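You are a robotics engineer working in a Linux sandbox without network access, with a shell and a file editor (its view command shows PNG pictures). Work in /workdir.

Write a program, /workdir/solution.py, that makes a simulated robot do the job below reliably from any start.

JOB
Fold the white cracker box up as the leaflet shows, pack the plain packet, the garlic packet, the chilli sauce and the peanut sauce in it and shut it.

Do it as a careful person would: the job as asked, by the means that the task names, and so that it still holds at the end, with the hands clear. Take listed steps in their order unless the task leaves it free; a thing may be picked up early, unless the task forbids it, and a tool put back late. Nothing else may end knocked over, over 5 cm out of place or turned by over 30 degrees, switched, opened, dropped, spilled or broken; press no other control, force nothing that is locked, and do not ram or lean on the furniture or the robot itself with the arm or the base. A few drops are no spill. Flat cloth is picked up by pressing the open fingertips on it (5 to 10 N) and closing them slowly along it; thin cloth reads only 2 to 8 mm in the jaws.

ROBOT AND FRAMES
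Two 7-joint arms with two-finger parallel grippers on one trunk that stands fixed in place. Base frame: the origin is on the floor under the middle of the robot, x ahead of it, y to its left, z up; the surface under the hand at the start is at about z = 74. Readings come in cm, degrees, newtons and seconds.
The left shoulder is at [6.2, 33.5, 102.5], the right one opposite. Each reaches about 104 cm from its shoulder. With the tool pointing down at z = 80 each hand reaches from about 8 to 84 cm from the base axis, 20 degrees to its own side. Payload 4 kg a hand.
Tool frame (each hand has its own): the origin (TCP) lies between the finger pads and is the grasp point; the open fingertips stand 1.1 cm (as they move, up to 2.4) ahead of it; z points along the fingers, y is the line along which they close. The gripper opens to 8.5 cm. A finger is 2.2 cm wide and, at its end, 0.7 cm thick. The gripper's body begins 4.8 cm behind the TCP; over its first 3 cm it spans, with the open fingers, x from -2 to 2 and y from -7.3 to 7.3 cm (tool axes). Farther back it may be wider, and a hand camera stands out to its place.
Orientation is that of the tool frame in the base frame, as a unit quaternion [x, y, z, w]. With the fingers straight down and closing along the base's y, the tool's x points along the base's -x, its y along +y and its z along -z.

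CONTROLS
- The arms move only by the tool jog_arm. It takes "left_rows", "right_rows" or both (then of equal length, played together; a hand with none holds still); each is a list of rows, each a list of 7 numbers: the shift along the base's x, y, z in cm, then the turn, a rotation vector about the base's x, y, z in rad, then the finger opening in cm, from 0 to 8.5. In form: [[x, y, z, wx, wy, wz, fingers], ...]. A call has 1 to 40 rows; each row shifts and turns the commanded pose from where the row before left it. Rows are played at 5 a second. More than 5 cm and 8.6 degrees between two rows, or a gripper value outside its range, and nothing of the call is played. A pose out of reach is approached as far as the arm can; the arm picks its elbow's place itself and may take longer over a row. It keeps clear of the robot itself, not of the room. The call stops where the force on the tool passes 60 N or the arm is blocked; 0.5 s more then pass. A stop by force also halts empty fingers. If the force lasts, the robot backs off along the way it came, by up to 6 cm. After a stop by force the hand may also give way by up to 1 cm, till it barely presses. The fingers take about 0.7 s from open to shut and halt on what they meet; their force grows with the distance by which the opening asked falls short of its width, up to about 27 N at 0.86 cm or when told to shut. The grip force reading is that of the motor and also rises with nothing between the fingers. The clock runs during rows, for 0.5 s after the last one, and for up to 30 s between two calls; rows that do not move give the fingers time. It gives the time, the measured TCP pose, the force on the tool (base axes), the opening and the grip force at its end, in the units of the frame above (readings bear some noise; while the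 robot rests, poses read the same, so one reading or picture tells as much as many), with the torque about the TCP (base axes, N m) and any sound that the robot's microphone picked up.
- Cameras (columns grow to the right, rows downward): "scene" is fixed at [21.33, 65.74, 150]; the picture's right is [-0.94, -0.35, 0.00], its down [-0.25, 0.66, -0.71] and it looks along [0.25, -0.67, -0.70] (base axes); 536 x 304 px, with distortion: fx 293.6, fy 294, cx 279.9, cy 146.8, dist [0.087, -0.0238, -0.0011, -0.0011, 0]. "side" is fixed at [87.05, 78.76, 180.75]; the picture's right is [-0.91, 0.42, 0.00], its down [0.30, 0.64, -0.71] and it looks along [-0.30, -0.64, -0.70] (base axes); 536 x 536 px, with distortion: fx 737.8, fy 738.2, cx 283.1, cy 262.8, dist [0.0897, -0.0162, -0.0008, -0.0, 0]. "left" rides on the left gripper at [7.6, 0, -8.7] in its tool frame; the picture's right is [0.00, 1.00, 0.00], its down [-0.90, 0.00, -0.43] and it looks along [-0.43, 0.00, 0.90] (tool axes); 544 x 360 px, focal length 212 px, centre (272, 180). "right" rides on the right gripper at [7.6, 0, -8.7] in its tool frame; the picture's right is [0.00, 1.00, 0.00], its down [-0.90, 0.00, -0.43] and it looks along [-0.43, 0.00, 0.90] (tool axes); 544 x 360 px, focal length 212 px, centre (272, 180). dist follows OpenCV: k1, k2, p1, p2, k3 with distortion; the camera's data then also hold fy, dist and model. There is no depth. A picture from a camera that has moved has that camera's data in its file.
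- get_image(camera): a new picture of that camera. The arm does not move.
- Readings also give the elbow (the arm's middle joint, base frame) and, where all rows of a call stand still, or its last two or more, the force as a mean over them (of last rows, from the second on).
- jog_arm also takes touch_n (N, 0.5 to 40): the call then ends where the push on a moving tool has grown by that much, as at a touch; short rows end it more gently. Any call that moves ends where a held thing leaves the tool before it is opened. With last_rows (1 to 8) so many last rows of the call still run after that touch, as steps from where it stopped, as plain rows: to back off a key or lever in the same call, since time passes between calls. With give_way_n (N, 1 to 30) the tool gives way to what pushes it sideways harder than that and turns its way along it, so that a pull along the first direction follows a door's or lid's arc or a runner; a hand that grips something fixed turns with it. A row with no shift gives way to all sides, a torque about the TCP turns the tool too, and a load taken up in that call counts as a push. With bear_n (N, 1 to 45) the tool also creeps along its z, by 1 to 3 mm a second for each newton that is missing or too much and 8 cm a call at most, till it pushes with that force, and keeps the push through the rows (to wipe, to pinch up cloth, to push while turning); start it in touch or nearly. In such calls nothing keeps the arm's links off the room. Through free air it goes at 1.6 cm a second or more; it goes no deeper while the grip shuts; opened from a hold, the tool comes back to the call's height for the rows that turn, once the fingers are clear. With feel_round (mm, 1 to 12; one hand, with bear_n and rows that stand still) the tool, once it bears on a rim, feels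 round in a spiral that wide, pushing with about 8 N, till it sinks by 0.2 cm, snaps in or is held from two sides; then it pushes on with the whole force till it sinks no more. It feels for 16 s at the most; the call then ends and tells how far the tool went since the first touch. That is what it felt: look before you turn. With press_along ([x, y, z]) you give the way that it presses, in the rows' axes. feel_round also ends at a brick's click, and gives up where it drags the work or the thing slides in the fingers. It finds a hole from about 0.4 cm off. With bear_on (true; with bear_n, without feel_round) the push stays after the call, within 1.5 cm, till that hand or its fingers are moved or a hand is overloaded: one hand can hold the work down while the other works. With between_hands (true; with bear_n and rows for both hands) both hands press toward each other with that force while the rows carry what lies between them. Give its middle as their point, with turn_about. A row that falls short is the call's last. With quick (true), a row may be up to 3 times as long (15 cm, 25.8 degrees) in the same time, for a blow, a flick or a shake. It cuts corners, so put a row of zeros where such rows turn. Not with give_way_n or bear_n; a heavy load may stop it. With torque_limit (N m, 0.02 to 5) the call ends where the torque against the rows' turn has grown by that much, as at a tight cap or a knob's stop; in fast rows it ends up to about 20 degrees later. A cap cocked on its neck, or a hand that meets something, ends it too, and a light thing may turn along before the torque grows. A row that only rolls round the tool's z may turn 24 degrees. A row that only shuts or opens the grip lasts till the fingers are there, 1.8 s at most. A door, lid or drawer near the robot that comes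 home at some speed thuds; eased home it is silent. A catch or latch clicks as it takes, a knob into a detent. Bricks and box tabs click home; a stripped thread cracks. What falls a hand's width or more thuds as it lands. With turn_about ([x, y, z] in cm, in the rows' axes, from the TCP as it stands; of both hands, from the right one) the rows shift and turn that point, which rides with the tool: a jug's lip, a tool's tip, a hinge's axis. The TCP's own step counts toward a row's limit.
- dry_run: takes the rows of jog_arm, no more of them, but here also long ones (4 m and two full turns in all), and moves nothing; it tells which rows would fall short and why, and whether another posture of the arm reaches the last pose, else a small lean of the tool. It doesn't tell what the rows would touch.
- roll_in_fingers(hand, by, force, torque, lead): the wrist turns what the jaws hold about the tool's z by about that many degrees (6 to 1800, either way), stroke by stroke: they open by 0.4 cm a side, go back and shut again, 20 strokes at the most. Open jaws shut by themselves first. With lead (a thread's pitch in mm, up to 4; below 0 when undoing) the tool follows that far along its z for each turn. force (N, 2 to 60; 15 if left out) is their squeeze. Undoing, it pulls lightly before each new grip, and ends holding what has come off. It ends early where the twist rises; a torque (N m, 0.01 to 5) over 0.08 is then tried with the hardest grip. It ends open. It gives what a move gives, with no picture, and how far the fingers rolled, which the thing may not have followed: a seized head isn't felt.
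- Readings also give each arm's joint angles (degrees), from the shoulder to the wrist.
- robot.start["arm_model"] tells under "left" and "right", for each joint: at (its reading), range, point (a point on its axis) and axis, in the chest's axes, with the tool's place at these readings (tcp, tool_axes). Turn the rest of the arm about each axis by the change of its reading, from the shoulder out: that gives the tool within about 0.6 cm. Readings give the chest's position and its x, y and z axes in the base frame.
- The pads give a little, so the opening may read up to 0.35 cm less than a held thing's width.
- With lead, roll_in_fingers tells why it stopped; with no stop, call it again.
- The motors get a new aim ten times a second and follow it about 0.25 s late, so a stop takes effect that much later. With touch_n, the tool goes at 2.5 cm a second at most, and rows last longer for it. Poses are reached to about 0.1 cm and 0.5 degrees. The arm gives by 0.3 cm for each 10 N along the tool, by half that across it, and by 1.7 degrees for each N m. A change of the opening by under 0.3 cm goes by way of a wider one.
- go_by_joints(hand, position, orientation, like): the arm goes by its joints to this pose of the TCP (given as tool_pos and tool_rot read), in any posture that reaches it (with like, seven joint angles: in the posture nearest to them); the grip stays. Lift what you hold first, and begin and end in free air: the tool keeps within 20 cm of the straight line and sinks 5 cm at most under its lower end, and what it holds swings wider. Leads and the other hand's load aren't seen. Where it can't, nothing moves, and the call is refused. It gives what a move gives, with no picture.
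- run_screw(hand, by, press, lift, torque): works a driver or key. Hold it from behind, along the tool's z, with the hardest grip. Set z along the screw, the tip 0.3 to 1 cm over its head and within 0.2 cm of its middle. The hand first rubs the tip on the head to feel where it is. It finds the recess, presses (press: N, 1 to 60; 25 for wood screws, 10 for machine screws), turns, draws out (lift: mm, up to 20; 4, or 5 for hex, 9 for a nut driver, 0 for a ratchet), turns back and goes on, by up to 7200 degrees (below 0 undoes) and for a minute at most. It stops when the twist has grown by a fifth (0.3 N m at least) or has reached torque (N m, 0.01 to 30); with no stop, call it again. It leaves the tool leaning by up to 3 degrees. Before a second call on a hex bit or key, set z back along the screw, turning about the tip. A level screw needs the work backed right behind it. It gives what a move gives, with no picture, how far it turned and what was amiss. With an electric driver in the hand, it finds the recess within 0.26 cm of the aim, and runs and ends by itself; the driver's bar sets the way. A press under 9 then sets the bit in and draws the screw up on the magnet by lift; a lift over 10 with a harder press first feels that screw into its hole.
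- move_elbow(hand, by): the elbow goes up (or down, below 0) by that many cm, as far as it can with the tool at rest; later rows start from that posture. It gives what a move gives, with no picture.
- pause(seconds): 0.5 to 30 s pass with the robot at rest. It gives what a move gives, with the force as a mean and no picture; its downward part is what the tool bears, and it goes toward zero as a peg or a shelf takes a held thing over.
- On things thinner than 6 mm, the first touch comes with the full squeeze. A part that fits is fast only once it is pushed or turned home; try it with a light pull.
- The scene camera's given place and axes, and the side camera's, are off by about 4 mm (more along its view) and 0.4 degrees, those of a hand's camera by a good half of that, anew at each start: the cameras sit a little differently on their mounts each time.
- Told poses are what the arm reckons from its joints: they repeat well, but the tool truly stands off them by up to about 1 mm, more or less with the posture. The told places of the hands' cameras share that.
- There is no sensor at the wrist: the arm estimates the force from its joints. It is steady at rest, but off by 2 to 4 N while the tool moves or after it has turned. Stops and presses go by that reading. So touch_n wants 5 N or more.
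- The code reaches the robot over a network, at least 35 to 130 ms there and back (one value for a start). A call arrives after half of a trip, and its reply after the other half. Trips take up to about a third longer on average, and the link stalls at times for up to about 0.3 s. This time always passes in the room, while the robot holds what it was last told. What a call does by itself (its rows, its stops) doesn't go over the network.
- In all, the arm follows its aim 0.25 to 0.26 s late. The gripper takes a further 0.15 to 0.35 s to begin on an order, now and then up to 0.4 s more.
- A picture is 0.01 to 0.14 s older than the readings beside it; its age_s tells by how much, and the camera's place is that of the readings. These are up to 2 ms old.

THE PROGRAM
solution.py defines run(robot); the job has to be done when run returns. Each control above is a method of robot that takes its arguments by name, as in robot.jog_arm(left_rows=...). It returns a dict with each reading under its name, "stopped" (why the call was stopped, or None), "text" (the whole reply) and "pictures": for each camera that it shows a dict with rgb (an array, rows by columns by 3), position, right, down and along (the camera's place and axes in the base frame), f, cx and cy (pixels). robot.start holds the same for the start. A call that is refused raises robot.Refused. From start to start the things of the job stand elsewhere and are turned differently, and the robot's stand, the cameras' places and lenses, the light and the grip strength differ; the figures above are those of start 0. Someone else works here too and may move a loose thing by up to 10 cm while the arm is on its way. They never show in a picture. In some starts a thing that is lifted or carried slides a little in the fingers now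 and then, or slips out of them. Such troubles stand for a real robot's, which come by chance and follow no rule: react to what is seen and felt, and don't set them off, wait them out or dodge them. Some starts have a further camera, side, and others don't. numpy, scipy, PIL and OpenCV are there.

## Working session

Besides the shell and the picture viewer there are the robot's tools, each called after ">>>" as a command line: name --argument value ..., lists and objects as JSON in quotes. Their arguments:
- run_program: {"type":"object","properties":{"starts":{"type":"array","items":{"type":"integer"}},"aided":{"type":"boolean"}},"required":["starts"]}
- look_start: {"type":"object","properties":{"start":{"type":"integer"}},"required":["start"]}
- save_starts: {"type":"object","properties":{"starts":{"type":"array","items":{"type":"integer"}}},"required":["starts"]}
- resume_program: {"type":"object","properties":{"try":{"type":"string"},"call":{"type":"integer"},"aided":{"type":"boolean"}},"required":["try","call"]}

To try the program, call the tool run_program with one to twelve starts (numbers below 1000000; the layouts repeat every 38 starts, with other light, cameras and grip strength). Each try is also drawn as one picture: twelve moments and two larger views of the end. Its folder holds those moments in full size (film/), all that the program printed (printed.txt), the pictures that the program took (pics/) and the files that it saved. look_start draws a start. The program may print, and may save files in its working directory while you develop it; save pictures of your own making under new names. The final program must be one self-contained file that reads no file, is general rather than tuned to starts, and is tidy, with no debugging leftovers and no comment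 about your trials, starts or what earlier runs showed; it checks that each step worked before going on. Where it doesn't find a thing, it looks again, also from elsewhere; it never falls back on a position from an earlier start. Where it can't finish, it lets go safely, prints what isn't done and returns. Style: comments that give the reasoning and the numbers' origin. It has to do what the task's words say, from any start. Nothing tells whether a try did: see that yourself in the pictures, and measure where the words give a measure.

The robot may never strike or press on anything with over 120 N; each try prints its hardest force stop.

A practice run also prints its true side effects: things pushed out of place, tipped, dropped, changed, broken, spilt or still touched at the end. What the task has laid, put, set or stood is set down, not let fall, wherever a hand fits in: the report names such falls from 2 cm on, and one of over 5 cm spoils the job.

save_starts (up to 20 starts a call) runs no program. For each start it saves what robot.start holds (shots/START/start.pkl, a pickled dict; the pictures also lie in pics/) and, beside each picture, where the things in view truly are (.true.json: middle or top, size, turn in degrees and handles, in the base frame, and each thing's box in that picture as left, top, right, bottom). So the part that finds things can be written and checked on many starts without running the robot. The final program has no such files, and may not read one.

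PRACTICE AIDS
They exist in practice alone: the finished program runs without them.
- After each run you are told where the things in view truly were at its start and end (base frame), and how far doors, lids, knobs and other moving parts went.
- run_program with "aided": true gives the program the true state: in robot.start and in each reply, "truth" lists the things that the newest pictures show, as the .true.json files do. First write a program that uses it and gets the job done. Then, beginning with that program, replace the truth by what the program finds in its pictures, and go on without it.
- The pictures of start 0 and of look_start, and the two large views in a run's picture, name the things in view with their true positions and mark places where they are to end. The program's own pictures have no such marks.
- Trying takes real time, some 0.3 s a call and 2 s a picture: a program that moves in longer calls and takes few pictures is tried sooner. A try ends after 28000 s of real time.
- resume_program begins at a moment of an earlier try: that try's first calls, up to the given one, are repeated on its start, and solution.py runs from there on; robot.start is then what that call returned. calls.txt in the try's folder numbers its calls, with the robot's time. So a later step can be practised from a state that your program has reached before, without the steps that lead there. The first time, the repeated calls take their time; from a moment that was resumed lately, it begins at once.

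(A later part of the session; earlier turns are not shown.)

```bash
cd /workdir && cat src/00_head.py src/10_model.py src/30_arms.py
```

```text
"""Fold the cracker box, pack the four goods in it and shut it.

Lengths are cm, angles degrees, forces newtons. Most places are given in the box's
frame: the origin lies on the table under the middle of the box's floor, y points to
the lid, z up, and x to the side that is farther from the robot.
"""
import re

import cv2
import numpy as np
from scipy.optimize import least_squares
from scipy.spatial.transform import Rotation as Rot

EX, EY, UP = np.eye(3)
DOWN = -UP
TABLE_Z = 74.0      # height of the surface under the hands, as the job states it
ATTEMPTS = 5
HANDS = ('left', 'right')
OTHER = {'left': 'right', 'right': 'left'}


class Trouble(Exception):
    """A step did not work and could not be put right."""


def vec(*parts):
    return np.array(parts, float)


def unit(v):
    return np.asarray(v, float) / np.linalg.norm(v)


def cs(angle):
    return np.cos(np.radians(angle)), np.sin(np.radians(angle))


def wrap(angle, period=360.0):
    return (angle + period / 2) % period - period / 2


def turn(axis, angle):
    return Rot.from_rotvec(unit(axis) * np.radians(angle))


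def tool(fingers, camera):
    """Orientation with the fingers along one direction and the camera towards another."""
    z = unit(fingers)
    x = unit(camera - z * (camera @ z))
    return Rot.from_matrix(np.column_stack([x, np.cross(z, x), z]))


class Frame:
    """A place and a heading on the table."""

    def __init__(self, x, y, yaw):
        self.pose = vec(x, y, yaw)
        self.origin = vec(x, y, TABLE_Z)
        self.yaw = yaw
        self.rot = turn(UP, yaw)

    def world(self, points):
        return self.origin + self.rot.apply(points)

    def local(self, points):
        return (np.asarray(points) - self.origin) @ self.rot.as_matrix()


# ---------------------------------------------------------------------------------------
# The blank. Its measures were read off pictures of the flat card.
# ---------------------------------------------------------------------------------------

CARD = 0.3          # thickness; the creases lie at half of it
SIDE_X, SIDE_LEN = 9.65, 4.85
EAR_Y = 7.8
FRONT_Y, TOP_Y, INNER_Y, TABS_Y = -8.15, -12.97, -13.64, -18.35
BACK_Y, LID_Y, FLAP_Y, FLAP_LEN = 8.17, 12.98, 28.23, 4.05
WING_X, WING_LEN = 9.19, 4.05
TAB_X = 5.3
WALL_TOP = 5.1      # height of the folded walls
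NEAR, FAR = -1, 1   # the sign of x on the two sides of the box


def _strip(y0, half0, y1, half1):
    return [(-half0, y0), (half0, y0), (half1, y1), (-half1, y1)]


def _panels():
    """name: (parent, point on the crease, direction away from it, convex outline)"""
    panels = {
        'floor': (None, None, None, _strip(FRONT_Y, SIDE_X, BACK_Y, SIDE_X)),
        'front': ('floor', EY * FRONT_Y, -EY, _strip(TOP_Y, 9.6, FRONT_Y, 9.6)),
        'top': ('front', EY * TOP_Y, -EY, _strip(INNER_Y, 9.45, TOP_Y, 9.45)),
        'inner': ('top', EY * INNER_Y, -EY, _strip(TABS_Y, 9.1, INNER_Y, 9.4)),
        'back': ('floor', EY * BACK_Y, EY, _strip(BACK_Y, 9.6, LID_Y, 9.6)),
        'lid': ('back', EY * LID_Y, EY, _strip(LID_Y, 9.25, FLAP_Y, 9.25)),
        'flap': ('lid', EY * FLAP_Y, EY, _strip(FLAP_Y, 8.8, FLAP_Y + FLAP_LEN, 7.6)),
    }
    for s in (NEAR, FAR):
        def mirrored(points):
            return [(s * x, y) for x, y in points]
        edge = SIDE_X + SIDE_LEN
        panels['side', s] = ('floor', EX * s * SIDE_X, EX * s, mirrored(
            [(SIDE_X, -EAR_Y), (edge, -EAR_Y), (edge, EAR_Y), (SIDE_X, EAR_Y)]))
        panels['front ear', s] = (('side', s), -EY * EAR_Y, -EY, mirrored(
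            [(9.9, -EAR_Y), (14.3, -EAR_Y), (14.3, -11.9), (13.3, -13.85), (9.9, -13.85)]))
        panels['back ear', s] = (('side', s), EY * EAR_Y, EY, mirrored(
            [(9.9, EAR_Y), (14.3, EAR_Y), (14.3, 11.35), (13.3, 13.35), (9.9, 13.35)]))
        panels['tab', s] = ('inner', None, None, mirrored(
            [(3.7, TABS_Y), (6.9, TABS_Y), (6.7, TABS_Y - 0.28), (3.9, TABS_Y - 0.28)]))
        panels['wing', s] = ('lid', EX * s * WING_X, EX * s, mirrored(
            [(WING_X, 13.4), (10.4, 13.9), (11.2, 14.6), (12.5, 16.4), (13.24, 17.9),
             (13.24, 26.1), (WING_X, 27.6)]))
    return panels


PANELS = _panels()


def card_faces(frame, angles):
    """Both faces of every panel in the base frame, for the given crease angles."""
    moved, faces = {None: (frame.rot.as_matrix(), frame.origin)}, {}
    for name, (parent, crease, outward, outline) in PANELS.items():
        rot, shift = moved[parent]
        if angles.get(name):
            fold = turn(np.cross(outward, UP), angles[name]).as_matrix()
            pivot = crease + UP * CARD / 2
            rot, shift = rot @ fold, shift + rot @ (pivot - fold @ pivot)
        moved[name] = rot, shift
        flat = np.array([[(x, y, z) for x, y in outline] for z in (0.0, CARD)])
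        faces[name] = flat @ rot.T + shift
    return faces


def lid_point(back, lid, along, inside=0.0):
    """(y, z) of a point of the lid, so far from its crease and so far off its inner face."""
    (c1, s1), (c2, s2) = cs(back), cs(back + lid)
    wall = LID_Y - BACK_Y
    return (BACK_Y + wall * c1 + along * c2 - inside * s2,
            CARD / 2 + wall * s1 + along * s2 + inside * c2)


# ---------------------------------------------------------------------------------------
# Moving.
# ---------------------------------------------------------------------------------------

FINGER_HALF = 1.1       # half the width of a finger, along the tool's x
FINGER_BACK = 0.75      # thickness of a fingertip, along the tool's y
WRIST_LENGTH = 31.0     # from the wrist's centre to the TCP
ARM_REACH = 73.0        # from the shoulder to the wrist's centre, with the arm stretched
LINK_RADIUS = 7.0


def tips_ahead(opening):
    """How far the fingertips stand ahead of the TCP: they swing on links 5.7 long."""
    return 2.4 + 5.715 * (np.sqrt(1 - (opening / 11.43 - 0.103) ** 2) - 0.9947)


class Pose:
    def __init__(self, position, rot, opening=0.0):
        self.position, self.rot, self.opening = np.asarray(position, float), rot, opening

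    def moved(self, by=(0, 0, 0), opening=None):
        return Pose(self.position + by, self.rot, self.opening if opening is None else opening)


class Chain:
    """Kinematics of one arm; joint angles in radians."""

    def __init__(self, start, hand):
        model, chest = start['arm_model'][hand], np.array(start['chest position'])
        axes = np.array(start['chest axes'])
        self.zero, self.limit = np.radians(model['at']), np.radians(model['range'])
        self.points = np.array(model['point']) @ axes + chest
        self.axes = np.array([unit(a) for a in model['axis']]) @ axes
        self.tcp = np.array(model['tcp']) @ axes + chest
        self.tool = Rot.from_matrix((np.array(model['tool_axes']) @ axes).T).as_matrix()
        self.shoulder = self.points[1]

    def forward(self, q):
        rot, shift, points, axes = np.eye(3), np.zeros(3), [], []
        steps = Rot.from_rotvec(self.axes * (q - self.zero)[:, None]).as_matrix()
        for point, axis, step in zip(self.points, self.axes, steps):
            points.append(rot @ point + shift)
            axes.append(rot @ axis)
            rot, shift = rot @ step, shift + rot @ (point - step @ point)
        return rot @ self.tcp + shift, rot @ self.tool, np.array(points), np.array(axes)

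    def solve(self, pose, swivel):
        """Joint angles for a pose, elbow up, with the upper arm turned by `swivel`; or None."""
        goal = pose.rot.as_matrix()
        wrist = pose.position - WRIST_LENGTH * goal[:, 2] - self.shoulder
        heading = np.arctan2(wrist[1], wrist[0]) * self.axes[0, 2]
        q = vec(heading, 0.5, 0, 1.4, 0, 1.2, 0)
        _, rot, _, axes = self.forward(q)
        q[6] = np.arctan2(np.cross(rot[:, 0], goal[:, 0]) @ axes[6], rot[:, 0] @ goal[:, 0])
        q = self.approach(q, pose, swivel)
        return None if q is None or np.sin(q[5]) < 0 else wrap(q, 2 * np.pi)

    def approach(self, q, pose, swivel=None):
        """Go to a pose by the least joint motion, as the robot does with rows; or None."""
        goal, count = pose.rot.as_matrix(), 6 if swivel is None else 7
        for _ in range(40):
            tcp, rot, points, axes = self.forward(q)
            miss = np.r_[(pose.position - tcp) / 30, Rot.from_matrix(goal @ rot.T).as_rotvec(),
                         (swivel or 0.0) - q[2]][:count]
            if np.abs(miss).max() < 2e-3:
                return q
            jacobian = np.vstack([np.cross(axes, tcp - points).T / 30, axes.T, np.eye(7)[2]])[:count]
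            step = jacobian.T @ np.linalg.solve(jacobian @ jacobian.T + 1e-4 * np.eye(count), miss)
            q = q + step * min(1, 0.3 / np.abs(step).max())
        return None

    def body(self, q):
        """Points along the upper arm, the forearm and the wrist."""
        tcp, rot, points, _ = self.forward(q)
        knots = [points[1], points[3], points[5], tcp - 14 * rot[:, 2]]
        return np.concatenate([np.linspace(a, b, 8)[1:] for a, b in zip(knots, knots[1:])])

    def stretch(self, pose):
        return np.linalg.norm(pose.position - pose.rot.apply(UP) * WRIST_LENGTH - self.shoulder)


class Arms:
    """The robot, with the commanded poses that its relative rows add up to."""

    def __init__(self, robot):
        self.robot, self.state = robot, dict(robot.start)
        self.chain = {hand: Chain(robot.start, hand) for hand in HANDS}
        self.aim = {hand: self.pose(hand) for hand in HANDS}
        self.mount = {hand: np.zeros(6) for hand in HANDS}
        self.wall = None    # a frame whose x runs along the wall at the table's right end
        self.heard = ''
        self.carrying = False

    def pose(self, hand):
        return Pose(self.state[hand + '_tool_pos'], Rot.from_quat(self.state[hand + '_tool_rot']),
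                    float(np.clip(self.state[hand + '_opening'], 0, 8.5)))

    def force(self, hand):
        return np.array(self.state[hand + '_wrist_force'], float)

    def holds(self, hand):
        return self.pose(hand).opening > self.aim[hand].opening + 0.15

    def joints(self, hand):
        return np.radians(self.state[hand + '_joint angles'])

    def call(self, name, **arguments):
        try:
            reply = getattr(self.robot, name)(**arguments)
        except self.robot.Refused as refusal:
            raise Trouble(f'{name} was refused: {refusal}') from None
        self.state.update(reply)
        self.heard += ''.join(line for line in reply['text'].splitlines()
                              if line.startswith('heard'))
        return reply

    def view(self, camera):
        return self.as_view(camera, self.call('get_image', camera=camera)['pictures'][camera])

    def as_view(self, camera, picture):
        if camera in HANDS:
            return View(camera, picture, self.pose(camera).opening, self.mount[camera])
        return View(camera, picture)

    def wait(self, seconds):
        self.call('pause', seconds=seconds)

    def sync(self, hand):
        self.aim[hand] = self.pose(hand).moved(opening=self.aim[hand].opening)

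    def jog(self, hand, *path, step=3.5, swing=8.0, still=0, **options):
        """Follow a path of poses; a stop that was not asked for raises Trouble."""
        other = OTHER[hand]
        rows, ends, last, kept = [], [], self.aim[hand], self.aim[other]
        for pose in path:
            shift, spin = pose.position - last.position, (pose.rot * last.rot.inv()).as_rotvec()
            count = int(max(np.linalg.norm(shift) / step, np.degrees(np.linalg.norm(spin)) / swing)
                        - 1e-6) + 1
            for opening in np.linspace(last.opening, pose.opening, count + 1)[1:]:
                rows.append([*map(float, np.r_[shift, spin] / count), float(opening)])
            ends.append(len(rows))
            last = pose
        rows += [[0.0] * 6 + [float(last.opening)]] * (still + (not rows))
        for first in range(0, len(rows), 40):
            stopped = self.call('jog_arm', **{hand + '_rows': rows[first:first + 40]},
                                **options)['stopped']
            if stopped:
                break
        self.aim[hand] = last
        # A stop sets the commanded poses of both hands to the measured ones.
        for synced in HANDS if stopped else [hand] * bool(options):
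            self.sync(synced)
        lost = re.search(r'row (\d+).*left the tool', stopped or '')
        if lost and not self.carrying:
            # Card that slides out of a pinch is no loss: lean on the box again and go on.
            self.jog(other, kept, step=0.4)
            rest = [pose for pose, end in zip(path, ends) if end >= first + int(lost[1])]
            return self.jog(hand, *rest, step=step, swing=swing, still=still, **options)
        if lost or (stopped and 'touch_n' not in options):
            raise Trouble(f'a move of the {hand} hand ended early: {stopped}')
        return stopped

    def press(self, hand, force, direction, *path, still=0, **options):
        self.jog(hand, *path, still=still, bear_n=force,
                 press_along=[float(d) for d in direction], **options)

    def leave(self, hand, by, opening=None):
        """Move out of a contact. The commanded pose lies up to 2 deeper than the measured one."""
        self.sync(hand)
        self.jog(hand, self.aim[hand].moved(by, opening))
        self.sync(hand)

    def posture(self, hand, goal, then=()):
        """(cost, joint angles) for a pose, best clear of limits, wall and the other arm.

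        The poses `then`, to which rows will lead on from there, count as well.
        """
        chain, other = self.chain[hand], OTHER[hand]
        other_body = self.chain[other].body(self.joints(other))[5:]

        def cost(q):
            room = np.degrees(np.minimum(q - chain.limit[:, 0], chain.limit[:, 1] - q))
            body = chain.body(q)
            apart = np.linalg.norm(body[:, None] - other_body, axis=2).min(1)
            total = ((np.clip(20 - room, 0, None) ** 2).sum() / 100 + 100 * (room.min() < 1)
                     + (np.clip(2 * LINK_RADIUS + 8 - apart, 0, None) ** 2).sum() / 100)
            if self.wall:
                gap = self.wall.local(body)[:, 1].min()
                total += max(0, LINK_RADIUS + 9 - gap) ** 2 / 10
            return total
        best, least = None, np.inf
        for swivel in np.radians(np.arange(-60, 61, 12)):
            q = chain.solve(goal, swivel)
            if q is None or cost(q) >= 100:
                continue
            total = abs(swivel) + 0.5 * abs(swivel - self.joints(hand)[2]) + cost(q)
            for later in (chain.approach(q, pose) for pose in then):
                total += 20 if later is None else cost(later)
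            if total < least:
                best, least = q, total
        return least, best

    def travel(self, hand, goal, then=()):
        """Go through free air to a pose, by the joints if the posture has to change."""
        _, q = self.posture(hand, goal, then)
        if q is None:
            raise Trouble(f'the {hand} hand cannot reach its place')
        change = np.abs(q - self.joints(hand))
        if change[2] > 0.22 or change.max() > 0.9:
            try:
                stopped = self.call('go_by_joints', hand=hand, position=goal.position.tolist(),
                                    orientation=goal.rot.as_quat().tolist(),
                                    like=np.degrees(q).tolist())['stopped']
            except Trouble:
                stopped = None      # refused: nothing has moved, and rows may still get there
            self.sync(hand)
            if stopped:
                raise Trouble(f'a move of the {hand} hand ended early: {stopped}')
        self.jog(hand, goal)
        if np.linalg.norm(self.pose(hand).position - goal.position) > 1.5:
            self.sync(hand)
            raise Trouble(f'the {hand} hand fell short of its place')
```

```bash
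cd /workdir && cat src/40_bench.py src/50_fold.py
```

```text
# ---------------------------------------------------------------------------------------
# Working on the box.
# ---------------------------------------------------------------------------------------

SIDE_OF = {'left': 1, 'right': -1}      # the sign of y on which each hand stays
EASY_STRETCH = 68.0
STIFFNESS = vec(14, 14, 20)     # N per cm by which the arm gives, as measured against the table


def upright(camera):
    return tool(DOWN, camera)


def leaning(hand, angle):
    """The hand leans back to its own side, camera first, and so leaves room for the other."""
    c, s = cs(angle)
    return tool((0, -SIDE_OF[hand] * s, -c), EY * SIDE_OF[hand])


class Bench:
    """The arms and what is known of the box, with the moves that all steps share."""

    def __init__(self, robot):
        self.arms, self.table = Arms(robot), Table()
        self.frame, self.angles = None, {}
        self.springy = set()    # creases whose angles are measured anew at every look
        self.holding = None
        self.attempt = 0        # how often the present step has failed
        self.goods = {}         # name: (x, y, heading) where it was last seen on the table

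    def at(self, point, rot, opening=0.0, offset=(0, 0, 0), frame=None):
        """The pose that puts the fingertips, plus an offset in tool axes, at a point."""
        frame = frame or self.frame
        rot = frame.rot * rot
        return Pose(frame.world(point) - rot.apply(offset + UP * tips_ahead(opening)), rot, opening)

    def tip(self, hand):
        pose = self.arms.pose(hand)
        return self.frame.local(pose.position + pose.rot.apply(UP * tips_ahead(pose.opening)))

    def press(self, hand, force, direction, *path, **options):
        self.arms.press(hand, force, self.frame.rot.apply(direction), *path, **options)

    def leave(self, hand, by, opening=None):
        self.arms.leave(hand, self.frame.rot.apply(by), opening)

    def station(self, hand, point, rot, opening=0.0, then=(), frame=None):
        """Go to a place high over the table, or as near to it as the arm easily gets."""
        arms, goal = self.arms, self.at(point, rot, opening, frame=frame)
        other, side = OTHER[hand], SIDE_OF[hand]
        y = self.frame.local(goal.position)[1]
        if other != self.holding and side * (y - self.tip(other)[1]) < 17:
            self.park(other, 21 - side * y)
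        inward = unit((arms.chain[hand].shoulder - goal.position) * (1, 1, 0))
        while arms.chain[hand].stretch(goal) > EASY_STRETCH:
            goal = goal.moved(inward)
        wrist = goal.position - goal.rot.apply(UP) * WRIST_LENGTH
        goal = goal.moved(arms.wall.rot.apply(EY) * max(0, 19 - arms.wall.local(wrist)[1]))
        rise = min(goal.position[2], TABLE_Z + 22) - arms.aim[hand].position[2]
        if rise > 4:
            arms.jog(hand, arms.aim[hand].moved(UP * rise))
        arms.travel(hand, goal, then)

    def park(self, hand, aside=0.0):
        """Move a hand out of the way, to its own side of the box."""
        side, aim = SIDE_OF[hand], self.arms.aim[hand]
        self.station(hand, (-3, side * max(aside, 18 + 2 * side), 22),
                     upright((self.frame.rot.inv() * aim.rot).apply(EX)), aim.opening)

    def fit(self, view):
        """Update the box's pose from a view; search for it if it is not where it was."""
        frame, angles, matched, seen = fit_box([view], self.frame, self.angles, self.springy)
        if matched < 0.6 * seen:
            start, _ = search_box(view, self.frame, self.angles, np.arange(-30, 31, 3.0))
            other = fit_box([view], start, self.angles, self.springy, reaches=(16, 10, 6, 3, 3))
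            if other[2] > matched + 10:
                frame, angles, matched, seen = other
        good = matched >= max(30, 0.35 * seen)
        if good:
            self.frame, self.angles = frame, angles
        return good

    def measure(self, view, *crease):
        return crease_angle(view, self.frame, self.angles, self.table.wood(), *crease)

    def look(self, hand, *creases):
        """Find the box, from elsewhere if need be, and measure the creases just worked on."""
        home = self.arms.aim[hand]
        for shift in ((0, 0, 0), (-4, 4 * SIDE_OF[hand], 6), (-8, 0, 12)):
            if any(shift):
                self.arms.jog(hand, home.moved(self.frame.rot.apply(shift)))
            view = self.arms.view(hand)
            if self.fit(view):
                break
        else:
            raise Trouble('the box is not to be seen')
        for name in creases:
            self.angles[name] = self.measure(view, name)
            self.springy.add(name)
        if creases:
            self.fit(view)
        return view

    def survey(self):
        """Find the blank and the table, and set the hand cameras' mounts right."""
        arms = self.arms
        views = [arms.as_view(*item) for item in arms.robot.start['pictures'].items()]
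        for _ in range(3):
            self.frame, score = max((search_box(view, Frame(45, 0, 0), {}, np.arange(-90, 90, 3.0))
                                     for view in views), key=lambda found: found[1])
            if score > 0.45:
                break
            for hand in HANDS:
                arms.jog(hand, arms.aim[hand].moved((2, 5 * SIDE_OF[hand] + 3, 4)))
            views = [arms.view(camera) for camera in arms.robot.start['pictures']]
        else:
            raise Trouble('the blank is not to be seen')
        self.map_table(views)
        # The right hand starts close to the wall, where a change of posture would swing it.
        square = Frame(*self.frame.origin[:2], self.table.frame.yaw)
        self.station('left', (-3, 22, 30), upright(-EX), 8.5, frame=square)
        arms.jog('right', Pose((42, -20, TABLE_Z + 30), arms.aim['right'].rot, 8.5))
        # Seen with the camera on two different sides, a mount's error and the blank's pose
        # can be told apart.
        views = []
        for hand, y, cameras in (('left', 8, (-EY, -EX)), ('right', -3, (-EY, EX))):
            for camera in cameras:
                self.station(hand, (-1, y, 29), upright(camera), 8.5, frame=square)
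                views.append(arms.view(hand))
            if hand == 'left':
                self.map_table(views)
                lid = self.table.frame.local(self.frame.world(EY * FLAP_Y))
                self.station(hand, (19, lid[1], 29), upright(-EX), 8.5, frame=self.table.frame)
                racks = arms.view(hand)
        if not self.fit(views[-1]):
            self.look('right')
        # Were the blank moved meanwhile, the earlier views would not show it at its place.
        same = [view for view in views + [racks]
                if np.abs(fit_box([view], self.frame, {})[0].pose - self.frame.pose).max() < 1.2]
        self.frame = fit_box(same, self.frame, {}, calibrate=True)[0]
        self.table.add(racks, self.frame, over_racks=True)
        self.map_table(views[2:] + [arms.view('scene')])
        self.map_table(self.seek(PACKETS + CUPS))

    def map_table(self, views):
        for view in views:
            self.table.add(view, self.frame)
        self.table.find_borders(self.frame)
        self.arms.wall = self.table.frame

    def seek(self, names):
        """Look over the table's right part from one place after another till all are seen."""
        views, missing = [], set(names)
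        for x, y in ((22, 22), (36, 22), (10, 22), (28, 40), (16, 55)):
            self.station('right', (x, y, 29), upright(EX), 8.5, frame=self.table.frame)
            views.append(self.arms.view('right'))
            found = find_goods(views[-1], self.table.colour['right'],
                               self.arms.pose('right').position, 34)
            self.goods.update((name, found[name]) for name in missing & set(found))
            missing -= set(found)
            if not missing:
                break
        return views

    def hold(self, hand, x, y, against=(0, 0, 0)):
        """Pin the card with one fingertip and look with the other hand. Friction is about 0.3 on
        either face, so it takes 42 N, braced against the push, to bear the 21 N that lift an edge."""
        rot = leaning(hand, 30)
        for _ in range(3):
            self.release()
            if np.linalg.norm(self.tip(hand) - (x, y, 3)) > 5:
                self.station(hand, (x - 1, y + 9 * SIDE_OF[hand], 18), rot,
                             then=[self.at((x, y, 1), rot)])
                self.look(hand)
            self.pin(hand, 42 * DOWN + 9.5 * np.asarray(against),
                     self.at((x, y + 2 * SIDE_OF[hand], 5.5), rot), self.at((x, y, 1.25), rot))
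            self.look(OTHER[hand])
            if np.linalg.norm(self.tip(hand) - (x, y, 0.85)) < 2:
                return
        raise Trouble('the box does not stay under the holding finger')

    def pin(self, hand, push, *path):
        """Go down a path that ends 0.4 above the card, and lean on it by the arm's own spring.
        Unlike a regulated push, that also holds sideways."""
        arms, push = self.arms, self.frame.rot.apply(push)
        arms.jog(hand, *path, still=2)
        self.holding, idle = hand, arms.force(hand)
        shift = 0.4 * DOWN + 0.6 * push / STIFFNESS
        for _ in range(4):
            arms.jog(hand, arms.aim[hand].moved(shift), step=0.4, still=2)
            lack = push + arms.force(hand) - idle
            shift = lack / STIFFNESS
            if np.linalg.norm(lack) < 2.5:
                break
        if abs(lack[2]) > 8:
            raise Trouble('the box could not be held down')

    def release(self):
        if self.holding:
            self.arms.jog(self.holding, self.arms.aim[self.holding].moved(UP * 5))
            self.holding = None

    def back_off(self):
        """After a mishap: set down what is carried, let go and lift both hands clear."""
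        arms = self.arms
        for hand in sorted(HANDS, key=lambda hand: hand == self.holding):
            arms.sync(hand)
            try:
                if hand == 'right' and arms.carrying and arms.holds(hand):
                    arms.jog(hand, arms.aim[hand].moved(DOWN * (self.tip(hand)[2] - 1)),
                             step=0.5, touch_n=6)
                arms.carrying = False
                if arms.holds(hand):
                    arms.jog(hand, arms.aim[hand].moved(
                        opening=min(8.5, arms.pose(hand).opening + 1.2)), still=3)
                rise = 16 - self.tip(hand)[2]
                if rise > 0:
                    back = arms.aim[hand].moved(arms.aim[hand].rot.apply(DOWN) * min(rise, 4))
                    arms.jog(hand, back, back.moved(UP * max(0, rise - 4)))
            except Trouble:
                pass    # the other hand is still to be freed
        self.holding = None

    def best_place(self, spots, reaches, from_wall):
        """The pose for the box that leaves room at the spots (x, y, room) where fingers will
        go and has the wrists' places (hand, x, y) neither too far from the shoulder nor too near."""
        room = self.table.room([outline(*item) for item in self.goods.items()])
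        table, square = self.table.frame, self.table.frame.yaw
        rim = self.frame.local(rim_points(card_faces(self.frame, self.angles))[0, ::3])
        spots, (hands, *targets) = np.array(spots, float), zip(*reaches)
        shoulders = np.array([self.arms.chain[hand].shoulder[:2] for hand in hands])
        shifts = np.stack(np.meshgrid(*[np.arange(-16, 16.1)] * 2), -1).reshape(-1, 1, 2)

        def places(points, yaw, share=1.0):
            rot = turn(UP, self.frame.yaw + share * (yaw - self.frame.yaw)).as_matrix()[:2, :2]
            return self.frame.origin[:2] + share * shifts + points[:, :2] @ rot.T

        def on_table(points):
            return (points - table.origin[:2]) @ table.rot.as_matrix()[:2, :2]

        def lack(have, want):
            return (np.clip(want - have, 0, None) ** 2).sum(1)
        best, least = None, np.inf
        for yaw in [self.frame.yaw, *(square + np.arange(-20, 21, 4))]:
            # The floor's near edge, and the lid's, stay on the table.
            support = on_table(places(np.array([(-9.6, -8), (-9.6, 8), (-8, 26)]), yaw))[..., 0]
            reach = np.linalg.norm(places(np.array(targets).T, yaw) - shoulders, axis=2)
            cost = (sum(lack(room(places(rim, yaw, share)).min(1)[:, None], 1.0) * 20
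                        for share in (0.3, 0.65, 1.0))
                    + 2 * lack(room(places(spots, yaw)), spots[:, 2]) + 2 * lack(support, 1.5)
                    + lack(-reach, -64) / 15 + 5 * lack(-reach, -70)
                    + lack(reach, 33) / 10 + 5 * lack(reach, 28)
                    + lack(on_table(places(np.zeros((1, 2)), yaw))[..., 1], from_wall) / 10
                    + ((yaw - square) / 10) ** 2 + np.linalg.norm(shifts[:, 0], axis=1) / 10)
            if yaw == self.frame.yaw:
                cost[len(cost) // 2] -= 1.5     # staying saves a grip
            if cost.min() < least:
                best = Frame(*(self.frame.origin[:2] + shifts[cost.argmin(), 0]), yaw)
                least = cost.min()
        return best

    def drag(self, hand, spot, camera, goal):
        """Slide the box to a pose by one of its walls, or as near to it as it comes."""
        arms, rot = self.arms, upright(camera)
        lookout = vec(spot[0] / 2, spot[1] / 2, 22)
        for _ in range(3):
            if (np.abs(goal.pose - self.frame.pose) < (1.5, 1.5, 3)).all():
                return
            self.release()
            self.park(OTHER[hand])
            self.station(hand, lookout, rot, then=[self.at(spot, rot, frame=f)
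                                                   for f in (self.frame, goal)])
            self.look(hand)
            arms.jog(hand, self.at(spot + UP * 6, rot, 3.5), self.at(spot, rot, 3.5))
            arms.jog(hand, self.at(spot, rot), still=3)
            way = [Frame(*pose) for pose in np.linspace(self.frame.pose, goal.pose, 6)[1:]]
            try:
                arms.jog(hand, *(self.at(spot + UP * 0.1, rot, frame=f) for f in way),
                         step=1.2, swing=3)
            except Trouble:
                pass    # the look below tells how far the box came
            self.frame = goal
            arms.jog(hand, arms.aim[hand].moved(opening=3.5), still=3)
            arms.jog(hand, arms.aim[hand].moved(UP * 7), self.at(lookout, rot))
            self.look(hand)


# ---------------------------------------------------------------------------------------
# Folding, in the leaflet's order.
# ---------------------------------------------------------------------------------------

SPRING_BACK = 0.6   # a crease comes to rest at this share of the angle it was held at for 5 s
BENT_BACK = -42.0   # rest angle of an ear that met the floor while its side was folded over


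class Folder(Bench):
    """Whatever is to stand up is first folded far over, and then left to spring back."""

    def lift_edge(self, hand, crease, outward, length, rot, force, to=42, step=3.0):
< truncated lines 302-306 >
...till=5)
        foot = self.tip(hand) - outward * length
        arc = [foot + length * (outward * c + UP * s)
               for c, s in map(cs, np.arange(step, to + 0.1, step))]
        self.press(hand, force + self.attempt, -outward, *(self.at(point, rot) for point in arc))
        self.leave(hand, outward * 4.2 + UP)

    def fold_over(self, crease, outward, length, rot, to, radius, force):
        """Go under a raised panel, push it over and keep it there, by a force if one is given."""
        arms = self.arms

        def against_edge(angle):
            c, s = cs(angle)
            return (crease + outward * (length * c + CARD / 2 * s + FINGER_HALF)
                    + UP * np.interp(angle, (40, 88), (0.6, radius)))

        def on_back(angle):
            c, s = cs(angle)
            return (crease + outward * (radius * c + CARD / 2 * s + FINGER_HALF)
                    + UP * (radius * s + CARD / 2 * (1 - c)))
        first = against_edge(0) + outward * 0.4
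        path = [first + UP * min(8, self.tip('left')[2] - first[2]), first,
                *map(against_edge, np.arange(25, 91, 9)), *map(on_back, np.linspace(100, to, 8))]
        arms.jog('left', *(self.at(point, rot) for point in path))
        if force:
            c, s = cs(to)
            self.press('left', force, UP * c - outward * s, still=28)
        else:
            arms.wait(6)
        self.leave('left', UP * 2.5 + outward * 0.6)
        arms.jog('left', self.at(self.tip('left') + UP * 2 + outward * 1.5, rot),
                 self.at(crease + outward * 2 + UP * 7, rot))

    def stand_up(self, name, hold_y, lift_y, fold_y, length, lift, to, radius, force):
        """Fold a side, a wing or the flap. The right hand holds, the left one folds."""
        crease, outward = PANELS[name][1:3]
        rot = upright(-np.abs(outward))
        lift_at, fold_at = crease + EY * lift_y, crease + EY * fold_y
        lookout = vec(lift_at[0] / 4, max(hold_y + 8, lift_at[1] - 3), 20)
        self.release()
        self.station('left', lookout, rot, then=[self.at(lift_at + outward * 7, rot),
                                                 self.at(fold_at - outward * 3, rot)])
        self.hold('right', 0, hold_y, outward)
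        if self.attempt:
            self.look('left', name)
        if self.angles.get(name, 0) < 25:
            self.lift_edge('left', lift_at, outward, length, rot, lift)
        self.fold_over(fold_at, outward, length, rot, to, radius, force)
        ears = [other for other in PANELS if PANELS[other][0] == name]
        expected = {name: SPRING_BACK * to, **dict.fromkeys(ears, BENT_BACK)}
        self.angles.update(expected)
        self.station('left', lookout, rot)
        self.look('left', name)
        if self.angles[name] < expected[name] - 15:
            self.angles.update(dict.fromkeys(ears, 0.0))
            raise Trouble('the panel does not stand up')

    def fold_side(self, s):
        self.stand_up(('side', s), hold_y=-2, lift_y=0, fold_y=4, length=SIDE_LEN, lift=21,
                      to=160, radius=3.8, force=25)

    def fold_wing(self, s):
        self.stand_up(('wing', s), hold_y=15, lift_y=19, fold_y=24.5, length=WING_LEN, lift=21,
                      to=167, radius=3.2, force=12)
        # Seen from above, a change of this angle looks just like a shift of the box.
        self.angles['wing', s] = SPRING_BACK * 167
        self.springy.remove(('wing', s))

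    def fold_flap(self):
        """The flap must rest a little short of square: its spring is what keeps the lid shut."""
        self.stand_up('flap', hold_y=14.5, lift_y=0, fold_y=0, length=FLAP_LEN, lift=23,
                      to=146, radius=3.2, force=None)

    def place_for_walls(self):
        """The near side is the handle to bring the far side and the front within easy reach."""
        spots = [(16.5, 0, 3), (16.5, 4, 3), (0, -20.5, 2.5), (21, -10, 1.5)]
        spots += [(s * 16.3, y, 2.2) for s in (NEAR, FAR) for y in (-10, 10)]
        reaches = [('left', 17, 0), ('left', 16.5, 10), ('left', -16.5, 10), ('left', 0, 19),
                   ('right', 16.5, -10), ('right', -16.5, -10), ('right', 0, -27)]
        self.drag('left', vec(-SIDE_X, 3, 2), -EY, self.best_place(spots, reaches, 51))

    def place_for_lid(self):
        """The box slides into the room that its front has left, away from the racks."""
        spots = [(s * 15.5, y, 3) for s in (NEAR, FAR) for y in (19, 24.5)]
        spots += [(x, 39, 3) for x in (-7, 0, 7)] + [(0, -11, 2)]
        spots += [(s * 9, y, 3.5) for s in (NEAR, FAR) for y in (-8, 0)]
        reaches = [('left', 16, 19), ('left', -16, 21), ('left', -9, 34), ('right', 6, 4)]
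        self.drag('right', vec(0, -7.8, 2), EX, self.best_place(spots, reaches, 44))

    def fold_ear(self, end, s):
        """Sweep an ear round its upright crease, 3.6 from it and low, where the side is stiff.

        The front ears go only so far that they still lie against the front wall afterwards.
        """
        name = end + ' ear', s
        hand, rot, to = ('left', upright(-EX), 155) if end == 'back' else ('right', upright(EX), 145)
        arms, outward, endward = self.arms, EX * s, EY * SIDE_OF[hand]
        crease, lookout = outward * SIDE_X + endward * EAR_Y + UP * 1.3, endward * 9 + UP * 20

        def on_back(angle):
            c, s = cs(angle)
            along, inner = endward * c - outward * s, -endward * s - outward * c
            return crease + 3.6 * along - inner * (CARD / 2 + np.abs(inner) @ (FINGER_HALF, 0.9, 0))
        if s == NEAR or self.attempt:
            self.release()
            self.station(hand, lookout, rot,
                         then=[self.at(endward * 10 + EX * x, rot) for x in (-16, 16)])
            self.hold(OTHER[hand], 0, -3 * SIDE_OF[hand])
        # Folding the side over has bent the ear outwards, so the finger starts far out.
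        before, first, last = self.frame.pose, crease + outward * 6.6 + endward * 2.2, on_back(to)
        path = [first + UP * 7.5, first, *map(on_back, np.linspace(-30, to, 12))]
        arms.jog(hand, *(self.at(point, rot) for point in path))
        arms.wait(4.5)
        arms.jog(hand, self.at(last - outward * 1.5 + UP, rot),
                 self.at(last - outward * 2 + UP * 7.5, rot))
        self.angles[name] = SPRING_BACK * to
        self.station(hand, lookout, rot)
        # An ear that is in has card behind it; one that is not shows against the wood.
        if self.measure(self.look(hand), name, (BENT_BACK, -20, 0, self.angles[name])) <= 0:
            raise Trouble('the ear is not in')
        if (np.abs(self.frame.pose - before) > (0.8, 0.8, 2.5)).any():
            raise Trouble('the box gave way before the ear was far enough')

    def raise_front(self):
        """Lift the long front panel by its edge, then wedge a finger under it."""
        rot = upright(EY)

        def under(y, z, lean):
            return self.at((0, y, z), turn(EX, lean) * rot, offset=EX * FINGER_HALF)
        if self.attempt:
            self.station('right', (0, -14, 18), upright(EX))
            self.hold('left', 0, 3)
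        self.station('right', (0, -14, 18), rot, then=[under(-19, 1, 0), under(-15, 1, 20)])
        self.look('right')
        self.lift_edge('right', EY * FRONT_Y, -EY, 10.0, rot, 13, to=30, step=1.5)
        self.arms.jog('right', under(-19, 3, 0), under(-18.7, 0.25, 0))
        self.arms.jog('right', under(-16.8, 0.4, 3), under(-15.4, 1.2, 18), step=0.7, swing=4)
        path = []
        for angle in (15, 22, 30, 38, 46, 54, 62, 70, 80, 90, 98):
            (c, s), radius = cs(angle), np.interp(angle, (40, 60), (7.2, 7.8))
            path.append(under(FRONT_Y - radius * c, CARD / 2 + radius * s,
                              np.interp(angle, (40, 90), (20, 0))))
        self.arms.jog('right', *path, under(-12, 8.5, 0), under(-16, 10, 0))
        self.angles.update(front=40, top=10)
        self.station('right', (0, -19, 19), upright(EX),
                     then=[self.finger(-17, 5), self.finger(-4, 5, 32), self.finger(-5, 1)])
        self.look('right', 'front')
        if self.angles['front'] < 22:
            self.angles['top'] = 0
            raise Trouble('the front wall did not come up')

    def finger(self, y, z, lean=0.0, opening=0.0, back=0.0, x=0.0):
        """The right hand across the front wall, with the inner finger's pad or back at a point."""
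        return self.at((x, y, z), turn(EX, lean) * upright(EX), opening, -EY * (opening / 2 + back))

    def roll_front(self):
        """Push the front wall upright, then tip the inner wall over the ears between both pads."""
        arms, finger = self.arms, self.finger

        def pinching(angle):
            (c, s), radius = cs(angle), np.interp(angle, (40, 90), (3.3, 2.9))
            inner = vec(-7.3 + radius * c + CARD / 2 * s, 4.9 - radius * s + CARD / 2 * c)
            span = inner - (-8.0, min(2.3, inner[1]))
            return finger(*inner, np.degrees(np.arctan2(span[1], span[0])), np.linalg.norm(span))
        arc = [(FRONT_Y - 7.8 * c, CARD / 2 + 7.8 * s)
               for c, s in map(cs, (45, 55, 65, 75, 85, 95, 102))]
        arms.jog('right', *(finger(y, z, back=FINGER_BACK) for y, z in (
            (-19, 11), (-17, 5.6), *arc, (-5.5, 7.6), (-4.5, 7.0), (-3.8, 6.3), (-3.5, 5.7))))
        # The inner finger stays on the inner wall while the other opens to behind the front wall.
        arms.jog('right', *(finger(-4, 5.8, 0, opening) for opening in (1, 2, 3, 4)),
                 finger(-4, 5.7, 8, 5.3), finger(-4, 5.6, 16, 5.6), finger(-4, 5.4, 24, 5.4),
                 finger(-4, 5.1, 32, 5.1), still=1)
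        for angles in ((8, 16, 24), (32, 40, 48), (56, 64, 72)):
            arms.jog('right', *map(pinching, angles))

    def seat_front(self, x):
        """Only a pinch close to the floor brings the tabs over their slots; a push sinks them."""
        arms, rot = self.arms, upright(EX)
        arms.jog('right', self.finger(-5, 1.8, 0, 3.3, x=x), self.finger(-5, 0.6, 0, 3.3, x=x), still=1)
        arms.jog('right', self.finger(-6.2, 0.55, 0, 2.1, x=x), still=2)
        arms.jog('right', self.finger(-7.7, 0.5, x=x), still=5)
        arms.jog('right', arms.aim['right'].moved(opening=3), still=3)
        arms.jog('right', arms.aim['right'].moved(UP * 7.5), self.at((x, -7.7, 7), rot),
                 self.at((x, -7.7, 5.8), rot), still=2)
        self.press('right', 30, DOWN, still=10)
        self.leave('right', UP * 4)

    def lock_front(self):
        """Roll the front wall over the ears till both its tabs have clicked into the floor."""
        if self.attempt:
            self.station('right', (0, -19, 19), upright(EX))
            self.hold('left', 0, 3)
        self.arms.heard = ''
        self.roll_front()
        for x in (0, -TAB_X, TAB_X):
            if x:
                self.arms.jog('right', self.finger(-4.5, 8, 0, 5, x=x), self.finger(-4.5, 3, 0, 5, x=x))
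            self.seat_front(x)
            if self.arms.heard.count('click') >= 2:
                break
        else:
            raise Trouble('the tabs did not click into their slots')
        locked = ['front', 'top', 'inner'] + [(name, s) for s in (NEAR, FAR)
                                              for name in ('side', 'front ear')]
        self.angles.update(dict.fromkeys(locked, 90.0))
        self.springy -= set(locked)
        self.release()

    def raise_lid(self):
        """Bring the back wall up, with the lid, by the near wing; the front wall is held down."""
        arms, rot = self.arms, leaning('right', 28)

        def grip(angle, opening):
            # The pads keep the wing's inward lean. The wrist cannot follow the whole swing, so
            # the wing turns a little between them.
            along = turn(EX, angle) * turn(EY, 9) * turn(EX, -0.3 * angle - 24) * upright(-EY)
            return self.at((-8.75, *lid_point(angle, 0, 7.5, 2.9)), along, opening, DOWN)
        self.release()
        self.station('left', (-4, 24, 18), turn(EX, -24) * upright(-EY),
                     then=[grip(0, 0), grip(70, 0)])
        self.station('right', (2, -12, 18), rot)
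        self.look('right')
        self.pin('right', 30 * DOWN, self.at((3, -7.9, WALL_TOP + 0.4), rot, offset=EX * FINGER_HALF))
        self.look('left')
        first = self.angles.get('back', 0)
        arms.jog('left', grip(first, 2.5).moved(UP * 6), grip(first, 2.5))
        arms.jog('left', grip(first, 0), still=3)
        arms.jog('left', *(grip(angle, 0) for angle in np.linspace(first, 70, 13)[1:]))
        arms.wait(5)
        arms.jog('left', grip(70, 2.5), still=3)
        arms.jog('left', arms.aim['left'].moved(arms.aim['left'].rot.apply(DOWN) * 5 + UP * 3))
        self.angles['back'] = SPRING_BACK * 70
        self.release()
        self.station('left', (-2, 16, 28), upright(-EY))
        self.look('left', 'back')
        if self.angles['back'] < 22:
            raise Trouble('the back wall did not come up')

    def shut(self):
        """The left fingers push the lid up from behind and then down from above."""
        arms, rot, guide = self.arms, leaning('left', 25), leaning('right', 8)
        back = self.angles['back']

        def pushing(angle):
            return self.at((0, *lid_point(angle, 0, 12.5, -CARD / 2)), rot,
                           offset=-EX * FINGER_HALF)

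        def closing(angle):
            return self.at((0, *lid_point(90, angle, 10, -CARD / 2)), rot,
                           offset=EX * np.interp(angle, (60, 70), (-FINGER_HALF, FINGER_HALF)))
        self.station('left', (-2, 27, 26), rot, then=[pushing(30), closing(90)])
        self.station('right', (0, -10, 22), guide)
        self.look('right')
        # The finger that holds the front wall down stands a little proud of its inner face, so
        # that the flap slides down it into the box.
        self.pin('right', 25 * DOWN,
                 self.at((0, -7.15, WALL_TOP + 0.65), guide, offset=-EX * FINGER_HALF))
        end = vec(0, *lid_point(back - 5, 0, FLAP_Y - LID_Y))
        arms.jog('left', self.at(end + (0, 3, 6), rot), self.at(end + (0, 2.5, -1.5), rot),
                 *map(pushing, np.linspace(back - 10, 90, 9)))
        for angles in ((8, 16, 24, 32, 40, 48, 56), (60, 64, 68, 72, 76, 80)):
            arms.jog('left', *map(closing, angles))
        self.holding = None
        self.leave('right', UP * 2.5 - EY * 0.5)
        self.leave('right', UP * 3 - EY * 6)
        arms.jog('left', *map(closing, (83, 86, 88, 90, 92)))
        self.press('left', 20, DOWN, still=5)
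        arms.wait(5)
        self.leave('left', UP * 3)
        self.angles.update(back=88, lid=92)
        self.springy -= {'back', 'flap'}
        self.park('left')
        self.station('right', (0, -10, 22), guide)
        arms.wait(5)
        self.look('right', 'lid')
        if self.angles['lid'] < 85:
            raise Trouble('the lid has sprung open')
```

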